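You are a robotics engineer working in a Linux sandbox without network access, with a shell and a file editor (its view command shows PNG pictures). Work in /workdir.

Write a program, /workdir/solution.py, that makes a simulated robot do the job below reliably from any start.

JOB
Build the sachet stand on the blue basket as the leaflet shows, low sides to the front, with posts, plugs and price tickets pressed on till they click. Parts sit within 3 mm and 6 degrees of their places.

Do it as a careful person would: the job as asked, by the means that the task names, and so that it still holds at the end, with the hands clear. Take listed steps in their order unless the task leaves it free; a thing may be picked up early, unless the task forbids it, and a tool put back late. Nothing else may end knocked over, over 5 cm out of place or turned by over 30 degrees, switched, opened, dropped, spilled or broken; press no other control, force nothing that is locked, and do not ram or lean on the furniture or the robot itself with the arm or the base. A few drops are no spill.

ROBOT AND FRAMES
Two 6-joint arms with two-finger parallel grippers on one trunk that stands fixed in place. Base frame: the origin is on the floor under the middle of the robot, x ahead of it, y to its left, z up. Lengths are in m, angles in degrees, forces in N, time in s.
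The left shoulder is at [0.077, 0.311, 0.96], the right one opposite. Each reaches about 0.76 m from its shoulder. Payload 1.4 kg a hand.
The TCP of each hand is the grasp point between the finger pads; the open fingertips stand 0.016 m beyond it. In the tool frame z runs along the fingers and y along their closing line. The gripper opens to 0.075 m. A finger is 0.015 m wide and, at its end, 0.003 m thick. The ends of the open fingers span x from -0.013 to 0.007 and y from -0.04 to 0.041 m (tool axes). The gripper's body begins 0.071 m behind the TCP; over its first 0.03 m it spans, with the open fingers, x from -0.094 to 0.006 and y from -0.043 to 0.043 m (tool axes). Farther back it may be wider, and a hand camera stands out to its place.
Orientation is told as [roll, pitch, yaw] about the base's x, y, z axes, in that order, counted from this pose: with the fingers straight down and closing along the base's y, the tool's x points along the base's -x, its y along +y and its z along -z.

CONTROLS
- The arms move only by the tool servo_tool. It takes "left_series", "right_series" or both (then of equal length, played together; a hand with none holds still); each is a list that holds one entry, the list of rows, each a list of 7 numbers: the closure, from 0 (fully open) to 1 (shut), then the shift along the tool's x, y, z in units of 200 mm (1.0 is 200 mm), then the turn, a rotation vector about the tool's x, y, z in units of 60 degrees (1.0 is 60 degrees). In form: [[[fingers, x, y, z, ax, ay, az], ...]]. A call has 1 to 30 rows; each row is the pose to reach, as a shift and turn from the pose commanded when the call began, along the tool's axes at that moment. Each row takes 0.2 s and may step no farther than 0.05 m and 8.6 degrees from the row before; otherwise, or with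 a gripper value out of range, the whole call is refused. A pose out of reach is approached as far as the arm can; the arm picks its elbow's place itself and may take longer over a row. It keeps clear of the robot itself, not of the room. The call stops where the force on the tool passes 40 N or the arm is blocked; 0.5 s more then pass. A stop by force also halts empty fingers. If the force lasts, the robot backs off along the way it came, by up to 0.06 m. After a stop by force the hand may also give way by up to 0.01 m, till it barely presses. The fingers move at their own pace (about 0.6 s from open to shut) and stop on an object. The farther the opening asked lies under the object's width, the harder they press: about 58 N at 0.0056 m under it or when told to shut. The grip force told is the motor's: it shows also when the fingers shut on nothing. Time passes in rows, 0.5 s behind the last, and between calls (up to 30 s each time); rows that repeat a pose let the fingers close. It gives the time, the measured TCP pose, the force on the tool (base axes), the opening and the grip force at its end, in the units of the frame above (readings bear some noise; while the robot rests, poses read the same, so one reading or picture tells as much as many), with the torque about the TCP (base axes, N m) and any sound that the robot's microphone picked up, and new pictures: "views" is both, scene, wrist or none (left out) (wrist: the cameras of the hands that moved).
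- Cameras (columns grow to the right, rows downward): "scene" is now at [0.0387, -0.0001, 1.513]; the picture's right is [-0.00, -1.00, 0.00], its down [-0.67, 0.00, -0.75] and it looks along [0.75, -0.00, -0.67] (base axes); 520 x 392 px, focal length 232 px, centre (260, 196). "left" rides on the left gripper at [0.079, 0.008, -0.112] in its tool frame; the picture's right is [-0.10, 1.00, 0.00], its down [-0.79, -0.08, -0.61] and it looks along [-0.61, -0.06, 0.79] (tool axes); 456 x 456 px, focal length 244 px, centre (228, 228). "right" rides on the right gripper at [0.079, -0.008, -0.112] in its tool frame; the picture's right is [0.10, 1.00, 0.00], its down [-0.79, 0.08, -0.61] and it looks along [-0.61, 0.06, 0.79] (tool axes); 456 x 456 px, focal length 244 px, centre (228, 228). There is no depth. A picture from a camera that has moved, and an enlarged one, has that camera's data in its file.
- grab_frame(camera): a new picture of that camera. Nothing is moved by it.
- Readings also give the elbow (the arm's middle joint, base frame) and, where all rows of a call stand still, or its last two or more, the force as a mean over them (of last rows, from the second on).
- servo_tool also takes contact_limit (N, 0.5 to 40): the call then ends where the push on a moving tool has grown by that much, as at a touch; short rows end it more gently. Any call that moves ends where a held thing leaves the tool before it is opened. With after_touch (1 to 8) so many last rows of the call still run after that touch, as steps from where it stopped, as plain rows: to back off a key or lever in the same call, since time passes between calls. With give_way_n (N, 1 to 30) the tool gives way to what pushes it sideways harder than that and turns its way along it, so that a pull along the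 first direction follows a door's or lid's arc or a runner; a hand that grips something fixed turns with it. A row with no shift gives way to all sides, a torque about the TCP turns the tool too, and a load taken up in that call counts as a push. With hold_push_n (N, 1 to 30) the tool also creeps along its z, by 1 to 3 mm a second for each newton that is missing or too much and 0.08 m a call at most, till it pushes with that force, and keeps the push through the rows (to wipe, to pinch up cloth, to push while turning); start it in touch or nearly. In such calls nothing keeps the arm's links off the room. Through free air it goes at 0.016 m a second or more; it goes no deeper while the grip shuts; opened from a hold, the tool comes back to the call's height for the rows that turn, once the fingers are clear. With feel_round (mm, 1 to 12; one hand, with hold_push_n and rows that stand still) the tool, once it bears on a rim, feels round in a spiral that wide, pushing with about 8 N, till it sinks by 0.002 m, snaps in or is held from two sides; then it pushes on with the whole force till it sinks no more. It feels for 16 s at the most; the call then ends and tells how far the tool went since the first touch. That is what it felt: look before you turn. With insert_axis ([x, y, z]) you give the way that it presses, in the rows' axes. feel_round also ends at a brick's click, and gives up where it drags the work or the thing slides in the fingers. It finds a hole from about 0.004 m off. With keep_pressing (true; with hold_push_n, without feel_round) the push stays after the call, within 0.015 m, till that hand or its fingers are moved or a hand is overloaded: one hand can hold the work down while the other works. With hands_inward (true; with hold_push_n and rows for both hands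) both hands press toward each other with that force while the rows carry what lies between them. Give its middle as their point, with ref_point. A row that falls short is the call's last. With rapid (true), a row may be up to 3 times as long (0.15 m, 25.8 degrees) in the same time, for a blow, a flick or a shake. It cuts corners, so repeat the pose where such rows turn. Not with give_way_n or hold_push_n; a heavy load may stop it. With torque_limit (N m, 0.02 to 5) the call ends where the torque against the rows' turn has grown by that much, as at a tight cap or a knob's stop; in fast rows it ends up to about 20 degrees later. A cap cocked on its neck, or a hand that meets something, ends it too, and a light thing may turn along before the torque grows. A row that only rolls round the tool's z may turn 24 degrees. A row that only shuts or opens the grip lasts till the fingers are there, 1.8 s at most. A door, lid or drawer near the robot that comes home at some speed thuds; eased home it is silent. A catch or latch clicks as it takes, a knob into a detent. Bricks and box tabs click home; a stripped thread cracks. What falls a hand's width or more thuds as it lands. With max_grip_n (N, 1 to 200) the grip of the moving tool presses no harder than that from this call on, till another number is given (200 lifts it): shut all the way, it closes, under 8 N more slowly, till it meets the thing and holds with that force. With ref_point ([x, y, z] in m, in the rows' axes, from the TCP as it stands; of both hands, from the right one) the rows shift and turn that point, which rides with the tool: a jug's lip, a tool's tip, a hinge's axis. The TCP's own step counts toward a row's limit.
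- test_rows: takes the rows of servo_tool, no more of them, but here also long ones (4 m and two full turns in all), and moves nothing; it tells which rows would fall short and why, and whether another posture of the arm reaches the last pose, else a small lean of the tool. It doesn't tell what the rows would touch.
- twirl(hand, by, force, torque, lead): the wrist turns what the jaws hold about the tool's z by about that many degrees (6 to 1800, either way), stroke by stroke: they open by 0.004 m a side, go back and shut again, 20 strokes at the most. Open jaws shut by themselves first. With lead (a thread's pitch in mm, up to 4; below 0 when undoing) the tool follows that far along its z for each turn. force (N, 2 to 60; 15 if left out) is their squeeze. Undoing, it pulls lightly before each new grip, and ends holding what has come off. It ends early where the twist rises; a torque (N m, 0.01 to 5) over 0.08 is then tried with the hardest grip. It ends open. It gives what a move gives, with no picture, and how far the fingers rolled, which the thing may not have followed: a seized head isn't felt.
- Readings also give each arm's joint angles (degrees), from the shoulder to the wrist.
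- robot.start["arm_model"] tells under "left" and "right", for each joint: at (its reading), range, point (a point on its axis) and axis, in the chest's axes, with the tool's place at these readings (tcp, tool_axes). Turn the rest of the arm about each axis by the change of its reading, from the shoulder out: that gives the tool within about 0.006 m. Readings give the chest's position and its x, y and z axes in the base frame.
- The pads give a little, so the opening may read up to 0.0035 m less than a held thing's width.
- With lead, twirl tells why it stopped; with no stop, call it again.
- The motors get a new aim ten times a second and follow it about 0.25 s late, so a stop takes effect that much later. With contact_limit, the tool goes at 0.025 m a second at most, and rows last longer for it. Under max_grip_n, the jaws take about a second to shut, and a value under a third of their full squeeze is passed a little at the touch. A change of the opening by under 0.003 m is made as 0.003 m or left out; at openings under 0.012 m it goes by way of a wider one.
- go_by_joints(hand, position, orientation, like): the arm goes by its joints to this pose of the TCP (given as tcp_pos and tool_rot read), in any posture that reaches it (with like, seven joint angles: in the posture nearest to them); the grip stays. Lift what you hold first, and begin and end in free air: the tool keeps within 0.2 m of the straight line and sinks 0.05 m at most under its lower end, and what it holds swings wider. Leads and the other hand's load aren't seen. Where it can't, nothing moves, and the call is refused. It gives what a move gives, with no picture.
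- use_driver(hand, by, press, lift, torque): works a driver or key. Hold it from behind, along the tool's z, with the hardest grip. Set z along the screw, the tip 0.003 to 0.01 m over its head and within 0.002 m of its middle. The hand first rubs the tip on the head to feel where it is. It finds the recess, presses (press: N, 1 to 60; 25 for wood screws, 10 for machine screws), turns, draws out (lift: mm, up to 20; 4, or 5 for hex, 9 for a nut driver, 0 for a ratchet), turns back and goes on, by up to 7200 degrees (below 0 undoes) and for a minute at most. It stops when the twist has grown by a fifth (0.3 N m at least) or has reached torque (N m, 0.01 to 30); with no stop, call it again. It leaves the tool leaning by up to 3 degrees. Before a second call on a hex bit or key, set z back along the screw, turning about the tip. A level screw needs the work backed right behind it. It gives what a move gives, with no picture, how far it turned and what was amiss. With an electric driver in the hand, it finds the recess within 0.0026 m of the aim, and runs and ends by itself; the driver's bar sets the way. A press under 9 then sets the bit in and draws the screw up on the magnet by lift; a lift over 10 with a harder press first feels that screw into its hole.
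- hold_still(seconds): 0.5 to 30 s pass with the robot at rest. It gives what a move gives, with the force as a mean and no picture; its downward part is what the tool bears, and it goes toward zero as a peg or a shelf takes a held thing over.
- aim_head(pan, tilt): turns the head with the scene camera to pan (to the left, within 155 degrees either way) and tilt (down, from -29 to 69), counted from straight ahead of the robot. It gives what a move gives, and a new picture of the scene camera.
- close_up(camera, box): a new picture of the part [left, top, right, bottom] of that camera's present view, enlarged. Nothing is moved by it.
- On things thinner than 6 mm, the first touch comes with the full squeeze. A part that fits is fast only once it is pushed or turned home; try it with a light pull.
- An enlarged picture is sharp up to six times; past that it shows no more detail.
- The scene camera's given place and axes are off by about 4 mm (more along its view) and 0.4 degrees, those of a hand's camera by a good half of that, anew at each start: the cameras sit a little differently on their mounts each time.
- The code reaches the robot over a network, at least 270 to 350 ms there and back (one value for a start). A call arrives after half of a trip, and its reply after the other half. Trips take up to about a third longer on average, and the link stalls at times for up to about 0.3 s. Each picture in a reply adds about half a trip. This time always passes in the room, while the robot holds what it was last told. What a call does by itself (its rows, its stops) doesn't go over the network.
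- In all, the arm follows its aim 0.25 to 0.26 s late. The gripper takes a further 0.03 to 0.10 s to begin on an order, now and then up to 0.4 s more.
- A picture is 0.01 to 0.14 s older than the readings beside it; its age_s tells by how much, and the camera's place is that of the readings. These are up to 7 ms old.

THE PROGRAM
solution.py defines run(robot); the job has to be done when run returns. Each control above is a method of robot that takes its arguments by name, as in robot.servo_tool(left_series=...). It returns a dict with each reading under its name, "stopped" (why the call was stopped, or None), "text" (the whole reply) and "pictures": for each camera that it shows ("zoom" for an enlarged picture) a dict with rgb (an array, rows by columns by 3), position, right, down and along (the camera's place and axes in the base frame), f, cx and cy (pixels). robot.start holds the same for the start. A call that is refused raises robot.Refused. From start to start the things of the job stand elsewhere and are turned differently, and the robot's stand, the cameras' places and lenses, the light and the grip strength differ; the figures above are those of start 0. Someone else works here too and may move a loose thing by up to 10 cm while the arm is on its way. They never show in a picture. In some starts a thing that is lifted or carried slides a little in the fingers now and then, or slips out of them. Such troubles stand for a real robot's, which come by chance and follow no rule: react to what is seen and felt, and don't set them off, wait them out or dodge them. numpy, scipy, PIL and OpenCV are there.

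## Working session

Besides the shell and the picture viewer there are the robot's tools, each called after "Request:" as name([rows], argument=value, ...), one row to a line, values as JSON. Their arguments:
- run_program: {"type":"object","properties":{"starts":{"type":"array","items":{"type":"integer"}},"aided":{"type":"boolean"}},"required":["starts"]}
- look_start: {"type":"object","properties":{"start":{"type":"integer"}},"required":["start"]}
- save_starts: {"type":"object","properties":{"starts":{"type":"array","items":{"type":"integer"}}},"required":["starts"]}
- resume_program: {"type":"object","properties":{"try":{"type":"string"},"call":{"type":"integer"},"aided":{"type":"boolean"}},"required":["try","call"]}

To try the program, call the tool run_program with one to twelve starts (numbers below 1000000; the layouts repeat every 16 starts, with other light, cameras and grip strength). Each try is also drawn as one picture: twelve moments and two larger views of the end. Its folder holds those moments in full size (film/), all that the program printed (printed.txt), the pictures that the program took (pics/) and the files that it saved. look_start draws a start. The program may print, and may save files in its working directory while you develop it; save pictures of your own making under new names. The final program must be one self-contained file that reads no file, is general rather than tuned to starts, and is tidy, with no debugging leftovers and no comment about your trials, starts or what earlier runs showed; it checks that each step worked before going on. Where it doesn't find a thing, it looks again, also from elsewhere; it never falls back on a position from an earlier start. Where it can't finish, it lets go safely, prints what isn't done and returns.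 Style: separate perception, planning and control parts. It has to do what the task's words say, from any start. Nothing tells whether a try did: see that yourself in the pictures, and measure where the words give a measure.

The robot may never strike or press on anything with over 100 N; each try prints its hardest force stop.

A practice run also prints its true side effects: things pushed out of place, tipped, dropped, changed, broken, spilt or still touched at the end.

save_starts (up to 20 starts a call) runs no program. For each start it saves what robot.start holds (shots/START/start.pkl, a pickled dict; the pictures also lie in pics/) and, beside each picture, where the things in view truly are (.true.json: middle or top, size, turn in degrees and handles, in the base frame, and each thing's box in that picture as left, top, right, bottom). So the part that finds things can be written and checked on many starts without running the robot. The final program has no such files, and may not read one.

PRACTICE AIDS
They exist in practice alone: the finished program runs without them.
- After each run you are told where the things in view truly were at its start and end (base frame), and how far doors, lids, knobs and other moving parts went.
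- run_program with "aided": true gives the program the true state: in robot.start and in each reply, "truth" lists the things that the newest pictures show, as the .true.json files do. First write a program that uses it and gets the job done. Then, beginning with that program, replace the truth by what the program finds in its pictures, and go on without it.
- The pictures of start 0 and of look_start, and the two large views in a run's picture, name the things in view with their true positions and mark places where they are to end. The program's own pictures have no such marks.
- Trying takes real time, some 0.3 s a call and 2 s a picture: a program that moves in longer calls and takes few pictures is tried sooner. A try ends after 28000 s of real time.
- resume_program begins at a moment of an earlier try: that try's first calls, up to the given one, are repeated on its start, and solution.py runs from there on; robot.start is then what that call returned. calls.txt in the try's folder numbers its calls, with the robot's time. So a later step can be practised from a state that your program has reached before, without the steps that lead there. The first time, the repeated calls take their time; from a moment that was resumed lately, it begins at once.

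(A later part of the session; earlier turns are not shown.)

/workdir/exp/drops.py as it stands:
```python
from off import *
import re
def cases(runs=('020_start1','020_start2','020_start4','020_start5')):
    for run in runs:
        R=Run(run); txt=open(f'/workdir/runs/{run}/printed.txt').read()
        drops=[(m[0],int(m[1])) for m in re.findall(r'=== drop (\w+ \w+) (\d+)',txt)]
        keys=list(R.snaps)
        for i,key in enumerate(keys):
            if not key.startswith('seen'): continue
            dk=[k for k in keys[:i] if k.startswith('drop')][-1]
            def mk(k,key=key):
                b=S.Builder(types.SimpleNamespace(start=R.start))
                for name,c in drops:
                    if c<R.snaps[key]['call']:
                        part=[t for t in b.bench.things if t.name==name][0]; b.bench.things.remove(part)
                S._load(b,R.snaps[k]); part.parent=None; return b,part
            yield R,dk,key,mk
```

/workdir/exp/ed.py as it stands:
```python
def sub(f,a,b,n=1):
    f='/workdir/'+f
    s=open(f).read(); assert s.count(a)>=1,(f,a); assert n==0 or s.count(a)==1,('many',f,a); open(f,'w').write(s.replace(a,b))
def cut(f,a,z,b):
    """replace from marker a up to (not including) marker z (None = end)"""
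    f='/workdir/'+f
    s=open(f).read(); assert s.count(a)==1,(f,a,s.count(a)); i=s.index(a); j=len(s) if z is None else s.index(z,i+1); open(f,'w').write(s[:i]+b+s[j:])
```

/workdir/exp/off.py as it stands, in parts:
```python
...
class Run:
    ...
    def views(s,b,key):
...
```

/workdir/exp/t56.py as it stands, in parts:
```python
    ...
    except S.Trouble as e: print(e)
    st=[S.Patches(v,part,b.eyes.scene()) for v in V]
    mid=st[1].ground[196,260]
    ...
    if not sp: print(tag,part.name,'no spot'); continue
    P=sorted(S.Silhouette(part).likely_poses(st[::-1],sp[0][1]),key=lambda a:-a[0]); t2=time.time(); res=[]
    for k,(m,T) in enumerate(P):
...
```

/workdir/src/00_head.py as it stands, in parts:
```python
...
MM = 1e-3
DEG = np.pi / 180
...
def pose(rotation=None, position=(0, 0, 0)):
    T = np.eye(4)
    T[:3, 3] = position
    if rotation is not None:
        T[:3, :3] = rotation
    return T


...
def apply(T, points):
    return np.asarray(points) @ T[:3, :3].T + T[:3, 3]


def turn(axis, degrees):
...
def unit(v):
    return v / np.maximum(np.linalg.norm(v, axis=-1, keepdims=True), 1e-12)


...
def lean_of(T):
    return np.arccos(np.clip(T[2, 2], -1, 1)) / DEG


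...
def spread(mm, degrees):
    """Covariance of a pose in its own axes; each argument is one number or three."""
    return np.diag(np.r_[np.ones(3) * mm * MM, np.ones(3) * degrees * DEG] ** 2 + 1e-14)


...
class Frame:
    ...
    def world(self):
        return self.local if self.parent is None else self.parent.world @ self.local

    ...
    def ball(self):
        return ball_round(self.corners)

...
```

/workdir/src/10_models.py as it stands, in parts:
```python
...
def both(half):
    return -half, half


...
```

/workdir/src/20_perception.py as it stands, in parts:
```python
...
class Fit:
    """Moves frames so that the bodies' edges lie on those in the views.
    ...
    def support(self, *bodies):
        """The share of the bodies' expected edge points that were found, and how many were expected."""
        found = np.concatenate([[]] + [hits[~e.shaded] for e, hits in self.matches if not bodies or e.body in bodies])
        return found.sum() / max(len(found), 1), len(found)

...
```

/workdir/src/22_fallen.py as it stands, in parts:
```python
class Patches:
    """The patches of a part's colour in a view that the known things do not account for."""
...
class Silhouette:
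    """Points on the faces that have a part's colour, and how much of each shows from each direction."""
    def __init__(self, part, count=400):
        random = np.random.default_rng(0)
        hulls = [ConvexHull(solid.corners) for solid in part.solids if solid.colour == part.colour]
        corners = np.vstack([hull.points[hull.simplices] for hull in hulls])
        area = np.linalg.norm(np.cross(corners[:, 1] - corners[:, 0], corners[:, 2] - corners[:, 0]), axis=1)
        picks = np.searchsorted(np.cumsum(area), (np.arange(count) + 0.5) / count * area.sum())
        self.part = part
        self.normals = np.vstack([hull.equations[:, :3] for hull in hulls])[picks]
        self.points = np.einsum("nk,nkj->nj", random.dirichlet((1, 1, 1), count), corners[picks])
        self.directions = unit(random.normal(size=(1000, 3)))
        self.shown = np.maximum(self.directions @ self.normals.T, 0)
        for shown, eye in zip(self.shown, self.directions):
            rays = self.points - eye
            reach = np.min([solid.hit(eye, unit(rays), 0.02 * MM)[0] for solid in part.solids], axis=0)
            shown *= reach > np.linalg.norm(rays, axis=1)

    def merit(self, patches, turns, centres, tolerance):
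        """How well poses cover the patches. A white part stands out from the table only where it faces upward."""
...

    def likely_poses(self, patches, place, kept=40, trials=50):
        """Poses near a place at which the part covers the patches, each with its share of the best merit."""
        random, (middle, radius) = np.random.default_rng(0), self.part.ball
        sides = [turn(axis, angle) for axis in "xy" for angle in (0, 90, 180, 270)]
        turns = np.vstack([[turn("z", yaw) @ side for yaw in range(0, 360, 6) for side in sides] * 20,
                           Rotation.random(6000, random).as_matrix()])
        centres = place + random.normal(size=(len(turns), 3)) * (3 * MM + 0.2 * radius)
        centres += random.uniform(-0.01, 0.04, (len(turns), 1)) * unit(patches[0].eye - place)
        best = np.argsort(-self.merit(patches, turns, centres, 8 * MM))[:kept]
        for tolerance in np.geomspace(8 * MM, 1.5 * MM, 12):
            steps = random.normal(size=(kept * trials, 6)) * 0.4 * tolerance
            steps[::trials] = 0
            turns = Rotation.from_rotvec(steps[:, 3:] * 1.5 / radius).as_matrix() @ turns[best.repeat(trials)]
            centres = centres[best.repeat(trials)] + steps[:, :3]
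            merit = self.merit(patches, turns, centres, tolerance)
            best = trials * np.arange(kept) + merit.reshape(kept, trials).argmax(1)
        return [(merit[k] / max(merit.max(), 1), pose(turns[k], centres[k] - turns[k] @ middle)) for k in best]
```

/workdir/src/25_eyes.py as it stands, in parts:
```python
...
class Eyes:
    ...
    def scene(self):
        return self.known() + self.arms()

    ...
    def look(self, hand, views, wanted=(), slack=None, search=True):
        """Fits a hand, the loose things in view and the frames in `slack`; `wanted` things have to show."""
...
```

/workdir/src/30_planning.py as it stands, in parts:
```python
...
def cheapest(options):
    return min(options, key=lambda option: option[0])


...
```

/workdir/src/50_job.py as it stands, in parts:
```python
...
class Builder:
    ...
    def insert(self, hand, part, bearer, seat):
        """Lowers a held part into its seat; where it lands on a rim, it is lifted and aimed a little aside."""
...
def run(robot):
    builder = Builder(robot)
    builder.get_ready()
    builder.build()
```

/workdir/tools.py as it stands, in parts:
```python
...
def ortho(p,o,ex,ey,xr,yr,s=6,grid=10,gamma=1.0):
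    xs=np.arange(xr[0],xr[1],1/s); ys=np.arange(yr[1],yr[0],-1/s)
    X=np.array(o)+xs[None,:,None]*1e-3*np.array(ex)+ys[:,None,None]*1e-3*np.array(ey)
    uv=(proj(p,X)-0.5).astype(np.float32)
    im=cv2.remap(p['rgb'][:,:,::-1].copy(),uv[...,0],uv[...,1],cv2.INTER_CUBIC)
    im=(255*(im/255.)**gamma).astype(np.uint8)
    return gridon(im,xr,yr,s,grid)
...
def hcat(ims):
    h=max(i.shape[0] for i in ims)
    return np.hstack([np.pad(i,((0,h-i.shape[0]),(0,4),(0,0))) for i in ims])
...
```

View /tmp/m.png

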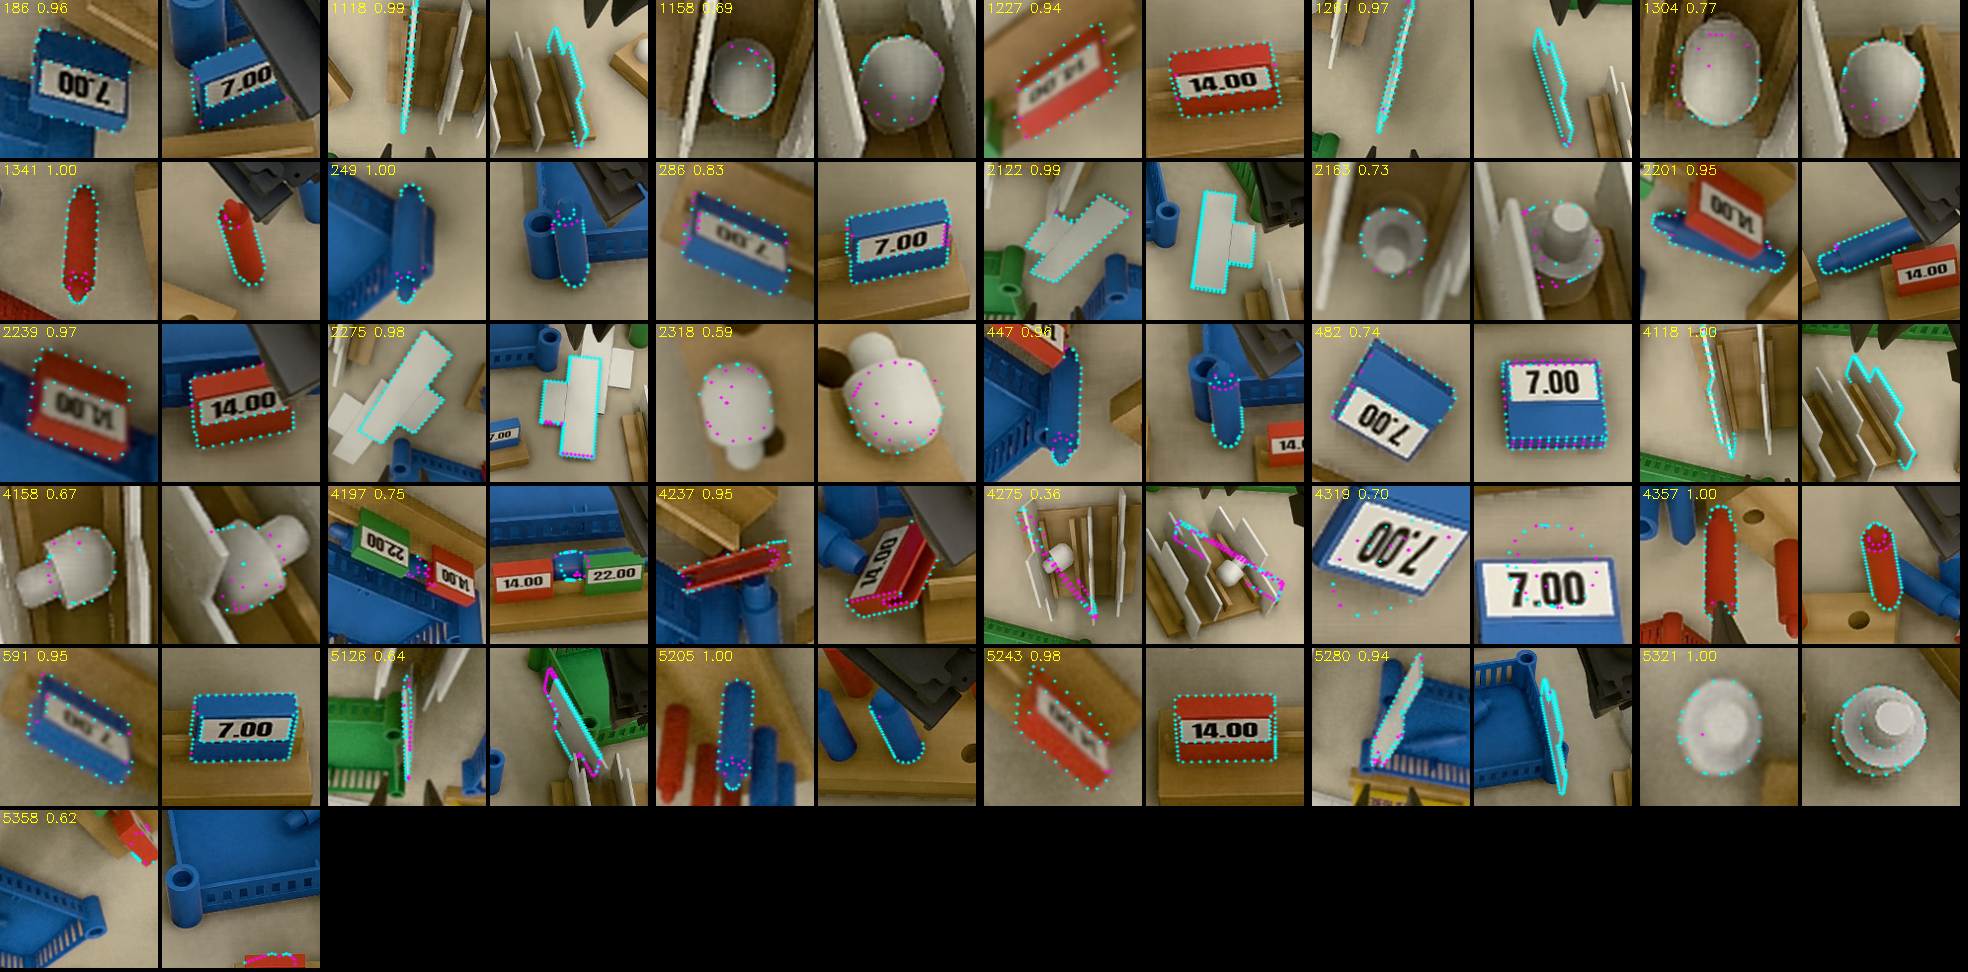

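```bash
cd /workdir && cat > /tmp/e.py <<'E'
import sys; sys.path.insert(0,'/workdir/exp')
from ed import *
f='src/22_fallen.py'
cut(f,'        best = np.argsort(-self.merit','            steps = ','''        merit = self.merit(patches, turns, centres, 0.15 * radius)
        pointing = (turns[:, :, 2] @ self.directions[:kept].T).argmax(1)
        best = np.where(pointing == np.arange(kept)[:, None], merit, -np.inf).argmax(1)
        for tolerance in np.geomspace(0.15 * radius, 1.2 * MM, 12):
''')
sub(f,'kept=40, trials=50','kept=50, trials=60')
E
./py /tmp/e.py; ./py exp/t56.py 1158 1304 2163 2318 4158 5321 4197 5126 5280 4275 2275 1261 482 4237
```

```text
1158 white plug 2 2.8 8.1 1.7 0.96 0.59 6 37 [ 503. -261.  760.] 26
1261 white divider 4 1.9 6.4 1.6 0.88 0.98 2 121 [ 540. -182.  767.] 1
1304 white plug 1 1.7 6.6 2.1 0.90 0.91 18 56 [ 499. -258.  765.] 7
2163 white plug 2 2.6 7.6 1.7 1.00 0.77 0 26 [ 503. -245.  759.] 150
2275 white divider 3 1.8 8.3 2.5 1.00 0.97 0 184 [ 533. -155.  745.] 90
2318 white plug 3 2.0 9.3 1.9 0.97 0.60 9 53 [ 472. -391.  776.] 152
482 blue ticket 1 2.9 8.2 2.5 1.00 0.73 0 94 [ 426. -150.  745.] 88
4158 white plug 3 2.5 8.6 2.3 0.93 0.70 3 44 [ 493. -302.  770.] 156
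4197 blue post 3 2.9 8.8 2.8 0.56 0.97 23 40 [502. -78. 760.] 88
4237 red ticket 1 2.6 7.9 2.9 1.00 0.93 1 45 [501.   7. 756.] 134
4275 white divider 4 2.5 8.0 2.8 0.93 0.34 2 125 [ 499. -289.  798.] 88
5126 white divider 2 1.9 6.8 2.4 0.99 0.61 1 124 [ 625. -235.  765.] 175
5280 white divider 3 2.3 6.3 3.2 0.87 0.56 10 130 [ 572. -146.  811.] 19
5321 white plug 1 2.0 8.5 2.0 1.00 0.97 0 59 [ 448. -336.  758.] 158
```

View /tmp/m.png

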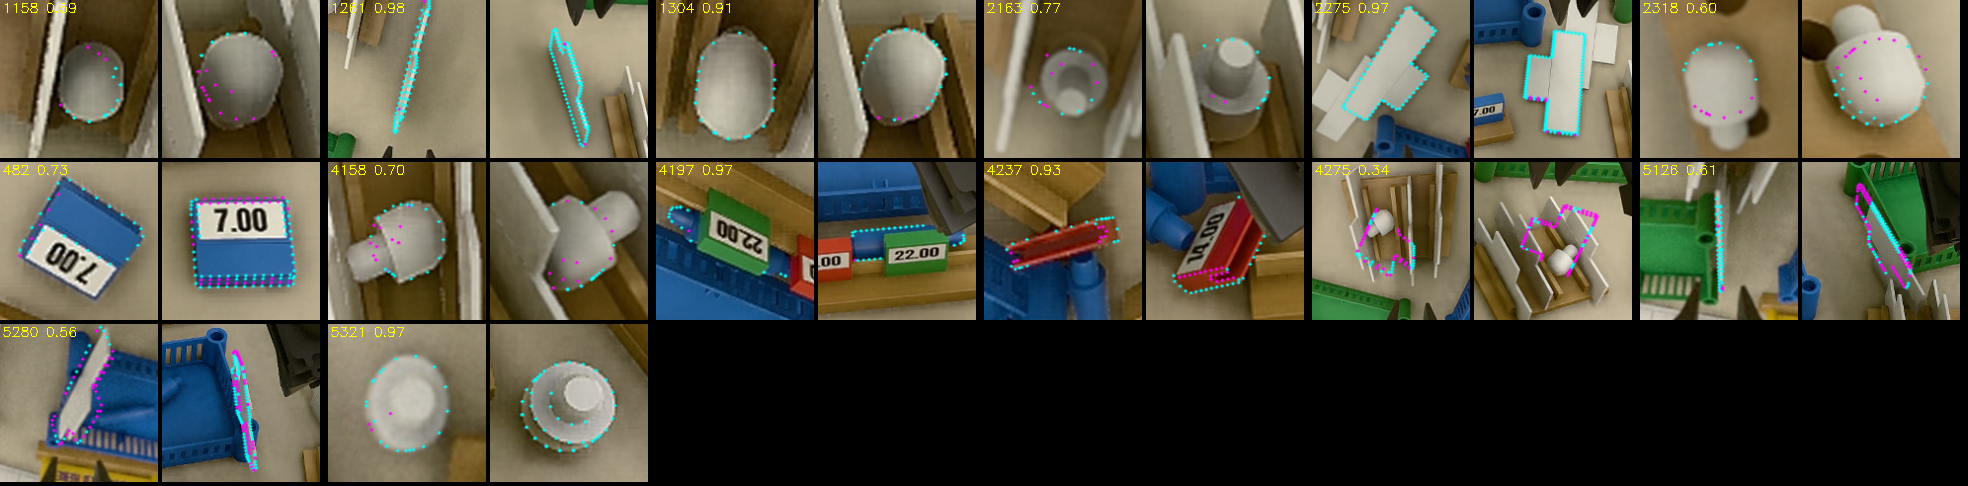

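```bash
cd /workdir && grep -ho '"name": "[^"]*"' shots/*/pics/*.true.json | sort | uniq -c; ./py - <<'E'
import pickle,glob
seen={}
for f in glob.glob('/workdir/runs/020_*/log.pkl'):
    st,log=pickle.load(open(f,'rb'))
    for n,kw,r in log:
        for t in r.get('truth') or []: seen.setdefault(t['name'],t)
for t in seen.values(): print(t)
E
cat > exp/t57.py <<'E'
from drops import *
for R,dk,key,mk in cases():
    tag=R.run[-1]+key[4:]
    if tag!='1304': continue
    b,part=mk(key); h,V=R.views(b,key); V=V[-2:]; b.eyes.look(h,V); ims=[]
    for v in V:
        p=dict(rgb=np.clip(v.rgb,0,255).astype(np.uint8),position=v.camera.world[:3,3],right=v.camera.world[:3,0],down=v.camera.world[:3,1],along=v.camera.world[:3,2],f=v.f,cx=v.centre[0]+.5,cy=v.centre[1]+.5)
        ims.append(ortho(p,(0.6,-0.21,.751),(0,-1,0),(1,0,0),(-35,35),(-30,30),10,5,0.8))
cv2.imwrite('/tmp/m.png',hcat(ims))
E
./py exp/t57.py
```

```text
    132 "name": "basket divider"
     48 "name": "blue basket"
    192 "name": "blue post"
     48 "name": "blue price ticket"
     48 "name": "green basket"
      3 "name": "green price ticket"
     48 "name": "header sign"
     48 "name": "red basket"
    153 "name": "red post"
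     48 "name": "red price ticket"
{'name': 'blue basket', 'centre': [0.607, -0.054, 0.762], 'size': [0.212, 0.142, 0.044], 'yaw': -83.0, 'tilt': 0, 'foot_top_z': [0.74, 0.784]}
{'name': 'basket divider', 'centre': [0.507, -0.229, 0.774], 'size': [0.003, 0.115, 0.052], 'yaw': -95.0, 'tilt': 0, 'foot_top_z': [0.748, 0.8]}
{'name': 'red basket', 'centre': [0.704, 0.257, 0.762], 'size': [0.212, 0.142, 0.044], 'yaw': -76.0, 'tilt': 0, 'foot_top_z': [0.74, 0.784]}
{'name': 'green basket', 'centre': [0.671, -0.335, 0.762], 'size': [0.212, 0.142, 0.044], 'yaw': -79.0, 'tilt': 0, 'foot_top_z': [0.74, 0.784]}
{'name': 'header sign', 'centre': [0.745, -0.036, 0.781], 'size': [0.206, 0.016, 0.066], 'yaw': -83.0, 'tilt': 0, 'foot_top_z': [0.748, 0.814]}
{'name': 'blue price ticket', 'centre': [0.459, -0.139, 0.769], 'size': [0.038, 0.01, 0.034], 'yaw': -93.0, 'tilt': 0, 'foot_top_z': [0.752, 0.786]}
{'name': 'blue post', 'centre': [0.447, 0.284, 0.788], 'size': [0.018, 0.018, 0.081], 'yaw': -97.0, 'tilt': 0, 'foot_top_z': [0.748, 0.829]}
{'name': 'red price ticket', 'centre': [0.466, -0.023, 0.769], 'size': [0.038, 0.01, 0.034], 'yaw': -93.0, 'tilt': 0, 'foot_top_z': [0.752, 0.786]}
{'name': 'red post', 'centre': [0.49, 0.279, 0.788], 'size': [0.018, 0.018, 0.081], 'yaw': -97.0, 'tilt': 0, 'foot_top_z': [0.748, 0.829]}
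{'name': 'green price ticket', 'centre': [0.463, -0.081, 0.769], 'size': [0.038, 0.01, 0.034], 'yaw': -93.0, 'tilt': 0, 'foot_top_z': [0.752, 0.786]}
```

View /tmp/m.png

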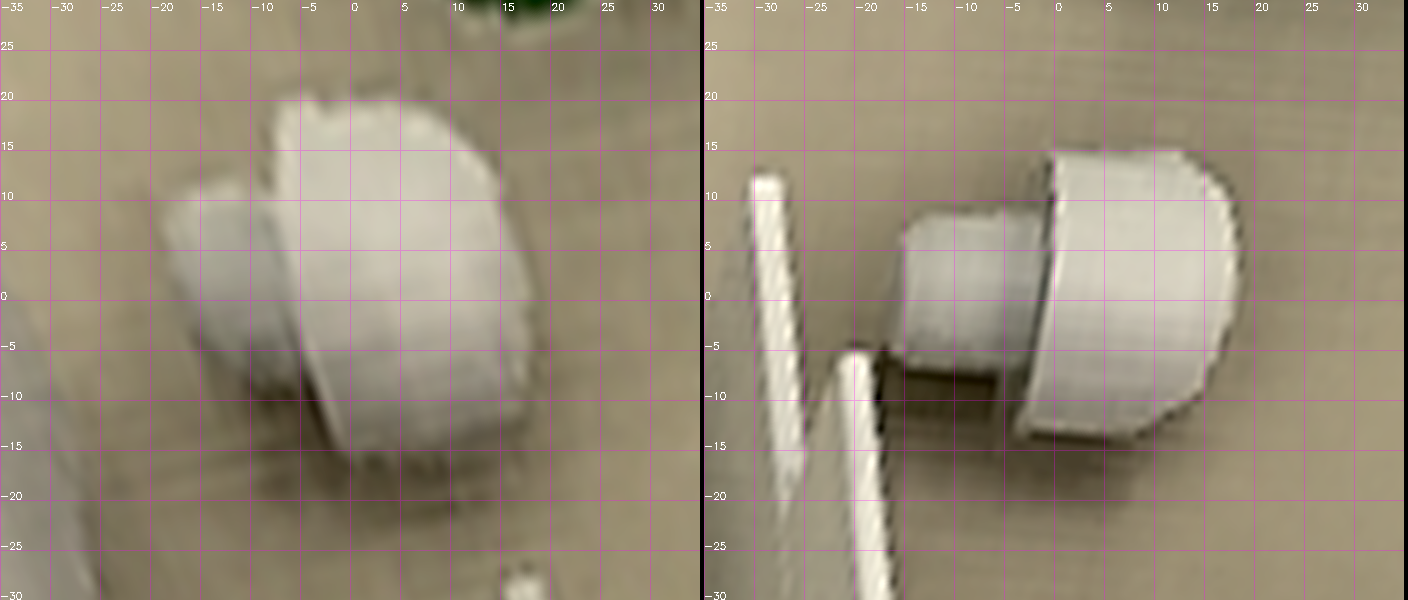

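```bash
cd /workdir && cat > /tmp/e.py <<'E'
import sys; sys.path.insert(0,'/workdir/exp')
from ed import *
f='src/22_fallen.py'
cut(f,'    def likely_poses',None,'''    def likely_poses(self, patches, place, turns, tilting, trials=60):
        """The poses near a place at which the part covers the patches best, each with its merit."""
        random, (middle, radius) = np.random.default_rng(0), self.part.ball
        centres = np.tile(place, (len(turns), 1))
        for stride, kept in zip(np.geomspace(1, 0.04, 18), np.geomspace(2 * len(turns), 12, 18).astype(int)):
            steps = random.normal(size=(len(turns) * trials, 6)) * stride
            steps[::trials] = 0
            twists = Rotation.from_rotvec(steps[:, 3:] * (tilting, tilting, 1) * 20 * DEG).as_matrix()
            turns = twists @ turns.repeat(trials, axis=0)
            centres = centres.repeat(trials, axis=0) + steps[:, :3] * (8 * MM + 0.15 * radius)
            merit = self.merit(patches, turns, centres, MM + 0.15 * stride * radius)
            best = np.arange(0, len(merit), trials) + merit.reshape(-1, trials).argmax(1)
            best = best[np.argsort(-merit[best])[:kept]]
            turns, centres, merit = turns[best], centres[best], merit[best]
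        return [(value, pose(R, centre - R @ middle)) for value, R, centre in zip(merit, turns, centres)]


def fit_fallen(part, views, scene, place):
    """Puts a part where the views show it near a place, flat on one of its sides or leaning, and gives that fit."""
    patches, silhouette = [Patches(view, part, scene) for view in views], Silhouette(part)
    sides = [turn("x", angle) for angle in (0, 90, 180, 270)] + [turn("y", angle) for angle in both(90)]
    flat = np.array([turn("z", yaw) @ side for yaw in range(0, 360, 40) for side in sides])
    guesses = [(tilting, *guess) for tilting, turns in enumerate((flat, Rotation.random(60, 0).as_matrix()))
               for guess in silhouette.likely_poses(patches, place, turns, tilting)]
    most, options = max(1, *(merit for _, merit, _ in guesses)), []
    for tilting, merit, part.local in guesses:
        fit = Fit(views, [part], scene + [part], {part: spread(2, 2 + 3 * tilting)}).run(False)
        options.append((0.1 * tilting - fit.support()[0] - 0.6 * merit / most, fit, part.local))
    _, fit, part.local = cheapest(options)
    return fit


''')
f='exp/t56.py'
cut(f,'    P=sorted','    row=[]','''    fit=S.fit_fallen(part,V,b.eyes.scene(),sp[0][1]); s,n=fit.support()
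    print(tag,part.name,len(sp),'%.1f'%(time.time()-t1),'%.2f'%s,n,np.round(S.apply(part.world,part.ball[0])*1e3),'%.0f'%S.lean_of(part.world))
''')
sub(f,'st=[S.Patches(v,part,b.eyes.scene()) for v in V]','st=[0,S.Patches(V[1],part,b.eyes.scene())]')
E
./py /tmp/e.py; ./py exp/t56.py
```

```text
186 blue ticket 1 14.3 0.98 50 [507.  -9. 757.] 0
1118 white divider 3 12.1 0.99 102 [ 485. -313.  775.] 1
1158 white plug 2 10.4 0.85 39 [ 500. -258.  761.] 0
1227 red ticket 1 11.4 0.94 87 [463. 100. 770.] 1
1261 white divider 4 11.6 0.98 121 [ 540. -182.  767.] 1
1304 white plug 1 13.6 0.84 64 [ 499. -258.  763.] 1
1341 red post 2 11.9 1.00 74 [534. 147. 781.] 0
249 blue post 1 12.4 0.71 28 [601.  39. 748.] 90
286 blue ticket 2 14.7 0.83 100 [489. -80. 769.] 1
2122 white divider 1 14.4 0.99 164 [ 576. -198.  742.] 89
2163 white plug 2 9.4 0.83 46 [ 498. -242.  766.] 171
2201 blue post 2 11.2 0.95 78 [508.  65. 749.] 91
2239 red ticket 1 11.0 0.97 78 [567. -16. 758.] 0
2275 white divider 3 10.0 0.98 167 [ 533. -155.  744.] 90
2318 white plug 3 9.5 0.60 63 [ 473. -391.  778.] 179
2360 red post no spot
447 blue post 1 10.5 0.96 50 [512.  14. 780.] 0
482 blue ticket 1 11.0 0.73 94 [ 426. -150.  744.] 89
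4118 white divider 3 10.9 0.98 95 [ 511. -320.  774.] 0
4158 white plug 3 13.2 0.79 39 [ 494. -304.  767.] 150
4197 blue post 3 11.8 0.98 46 [502. -78. 761.] 90
4237 red ticket 1 10.8 0.93 45 [501.   7. 755.] 134
4275 white divider 4 11.5 0.39 146 [ 501. -288.  800.] 91
4319 white plug 1 9.9 0.69 62 [ 437. -152.  757.] 149
4357 red post 2 11.7 1.00 100 [512.  66. 802.] 0
550 blue post no spot
591 blue ticket 1 10.1 0.96 100 [ 467. -135.  769.] 1
5126 white divider 2 10.8 0.70 130 [ 600. -238.  765.] 179
5168 white plug no spot
5205 blue post 1 10.3 0.78 40 [445. 209. 784.] 1
5243 red ticket 1 10.2 0.98 103 [473. -19. 769.] 1
5280 white divider 3 10.8 0.94 118 [ 570. -147.  810.] 1
5321 white plug 1 9.8 1.00 59 [ 448. -336.  758.] 158
5358 red post 1 10.0 0.64 36 [472.   2. 770.] 127
```

View /tmp/m.png

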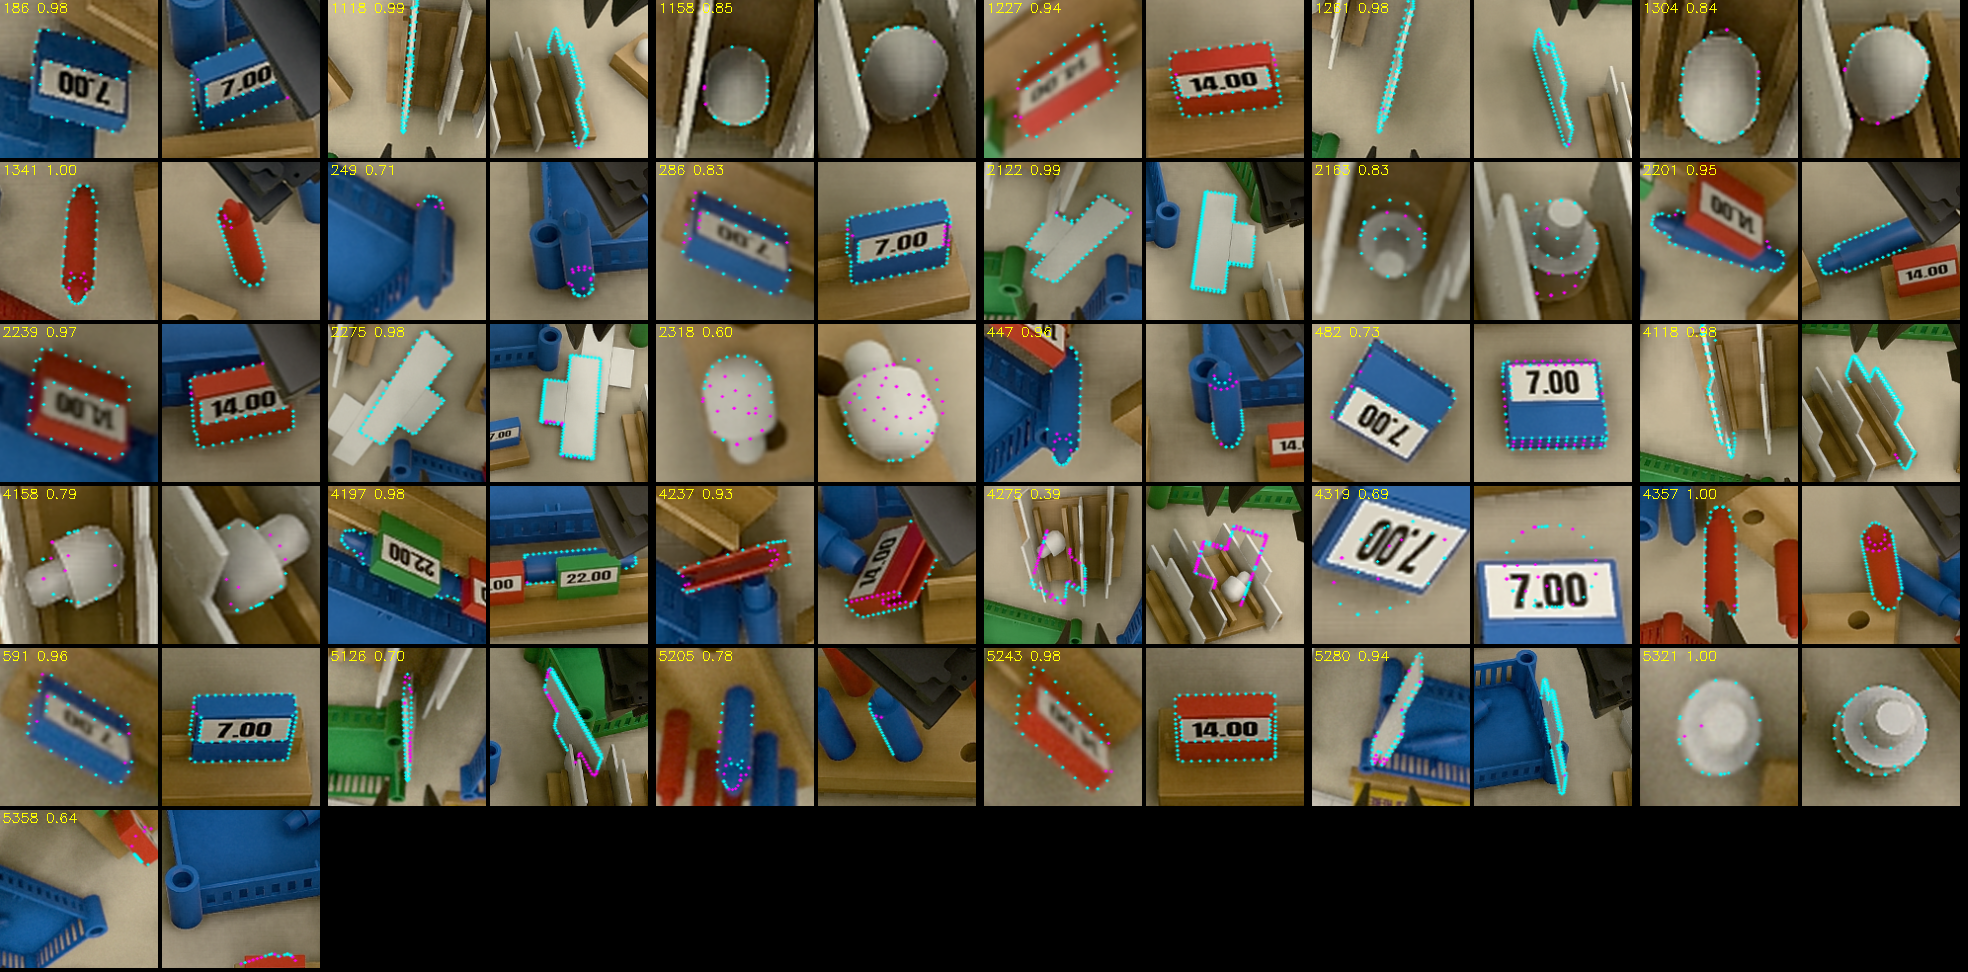

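```bash
cd /workdir && cat > /tmp/e.py <<'E'
import sys; sys.path.insert(0,'/workdir/exp')
from ed import *
f='src/22_fallen.py'
sub(f,'rays = self.points - eye','rays = self.points + 0.25 * MM * self.normals - eye')
sub(f,'unit(rays), 0.02 * MM)','unit(rays), 0)')
E
./py /tmp/e.py; ./py exp/t56.py 1158 1304 1341 249 2163 2201 2318 447 4158 4197 4357 5205 5321
```

```text
1158 white plug 2 9.8 0.89 36 [ 501. -258.  767.] 179
1304 white plug 1 9.5 0.86 59 [ 499. -258.  771.] 178
1341 red post 2 10.4 1.00 74 [534. 147. 781.] 0
249 blue post 1 10.2 0.97 34 [565.  32. 782.] 4
2163 white plug 2 10.2 0.85 52 [ 498. -242.  759.] 0
2201 blue post 2 10.1 0.98 82 [507.  65. 750.] 90
2318 white plug 3 9.4 0.89 63 [ 480. -391.  772.] 90
447 blue post 1 9.8 1.00 56 [512.  15. 780.] 1
4158 white plug 3 10.2 0.79 63 [ 496. -306.  767.] 94
4197 blue post 3 10.2 0.96 45 [502. -78. 761.] 90
4357 red post 2 9.8 0.99 99 [512.  66. 802.] 0
5205 blue post 1 10.1 1.00 48 [444. 208. 790.] 0
5321 white plug 1 9.4 0.98 59 [ 448. -336.  758.] 159
```

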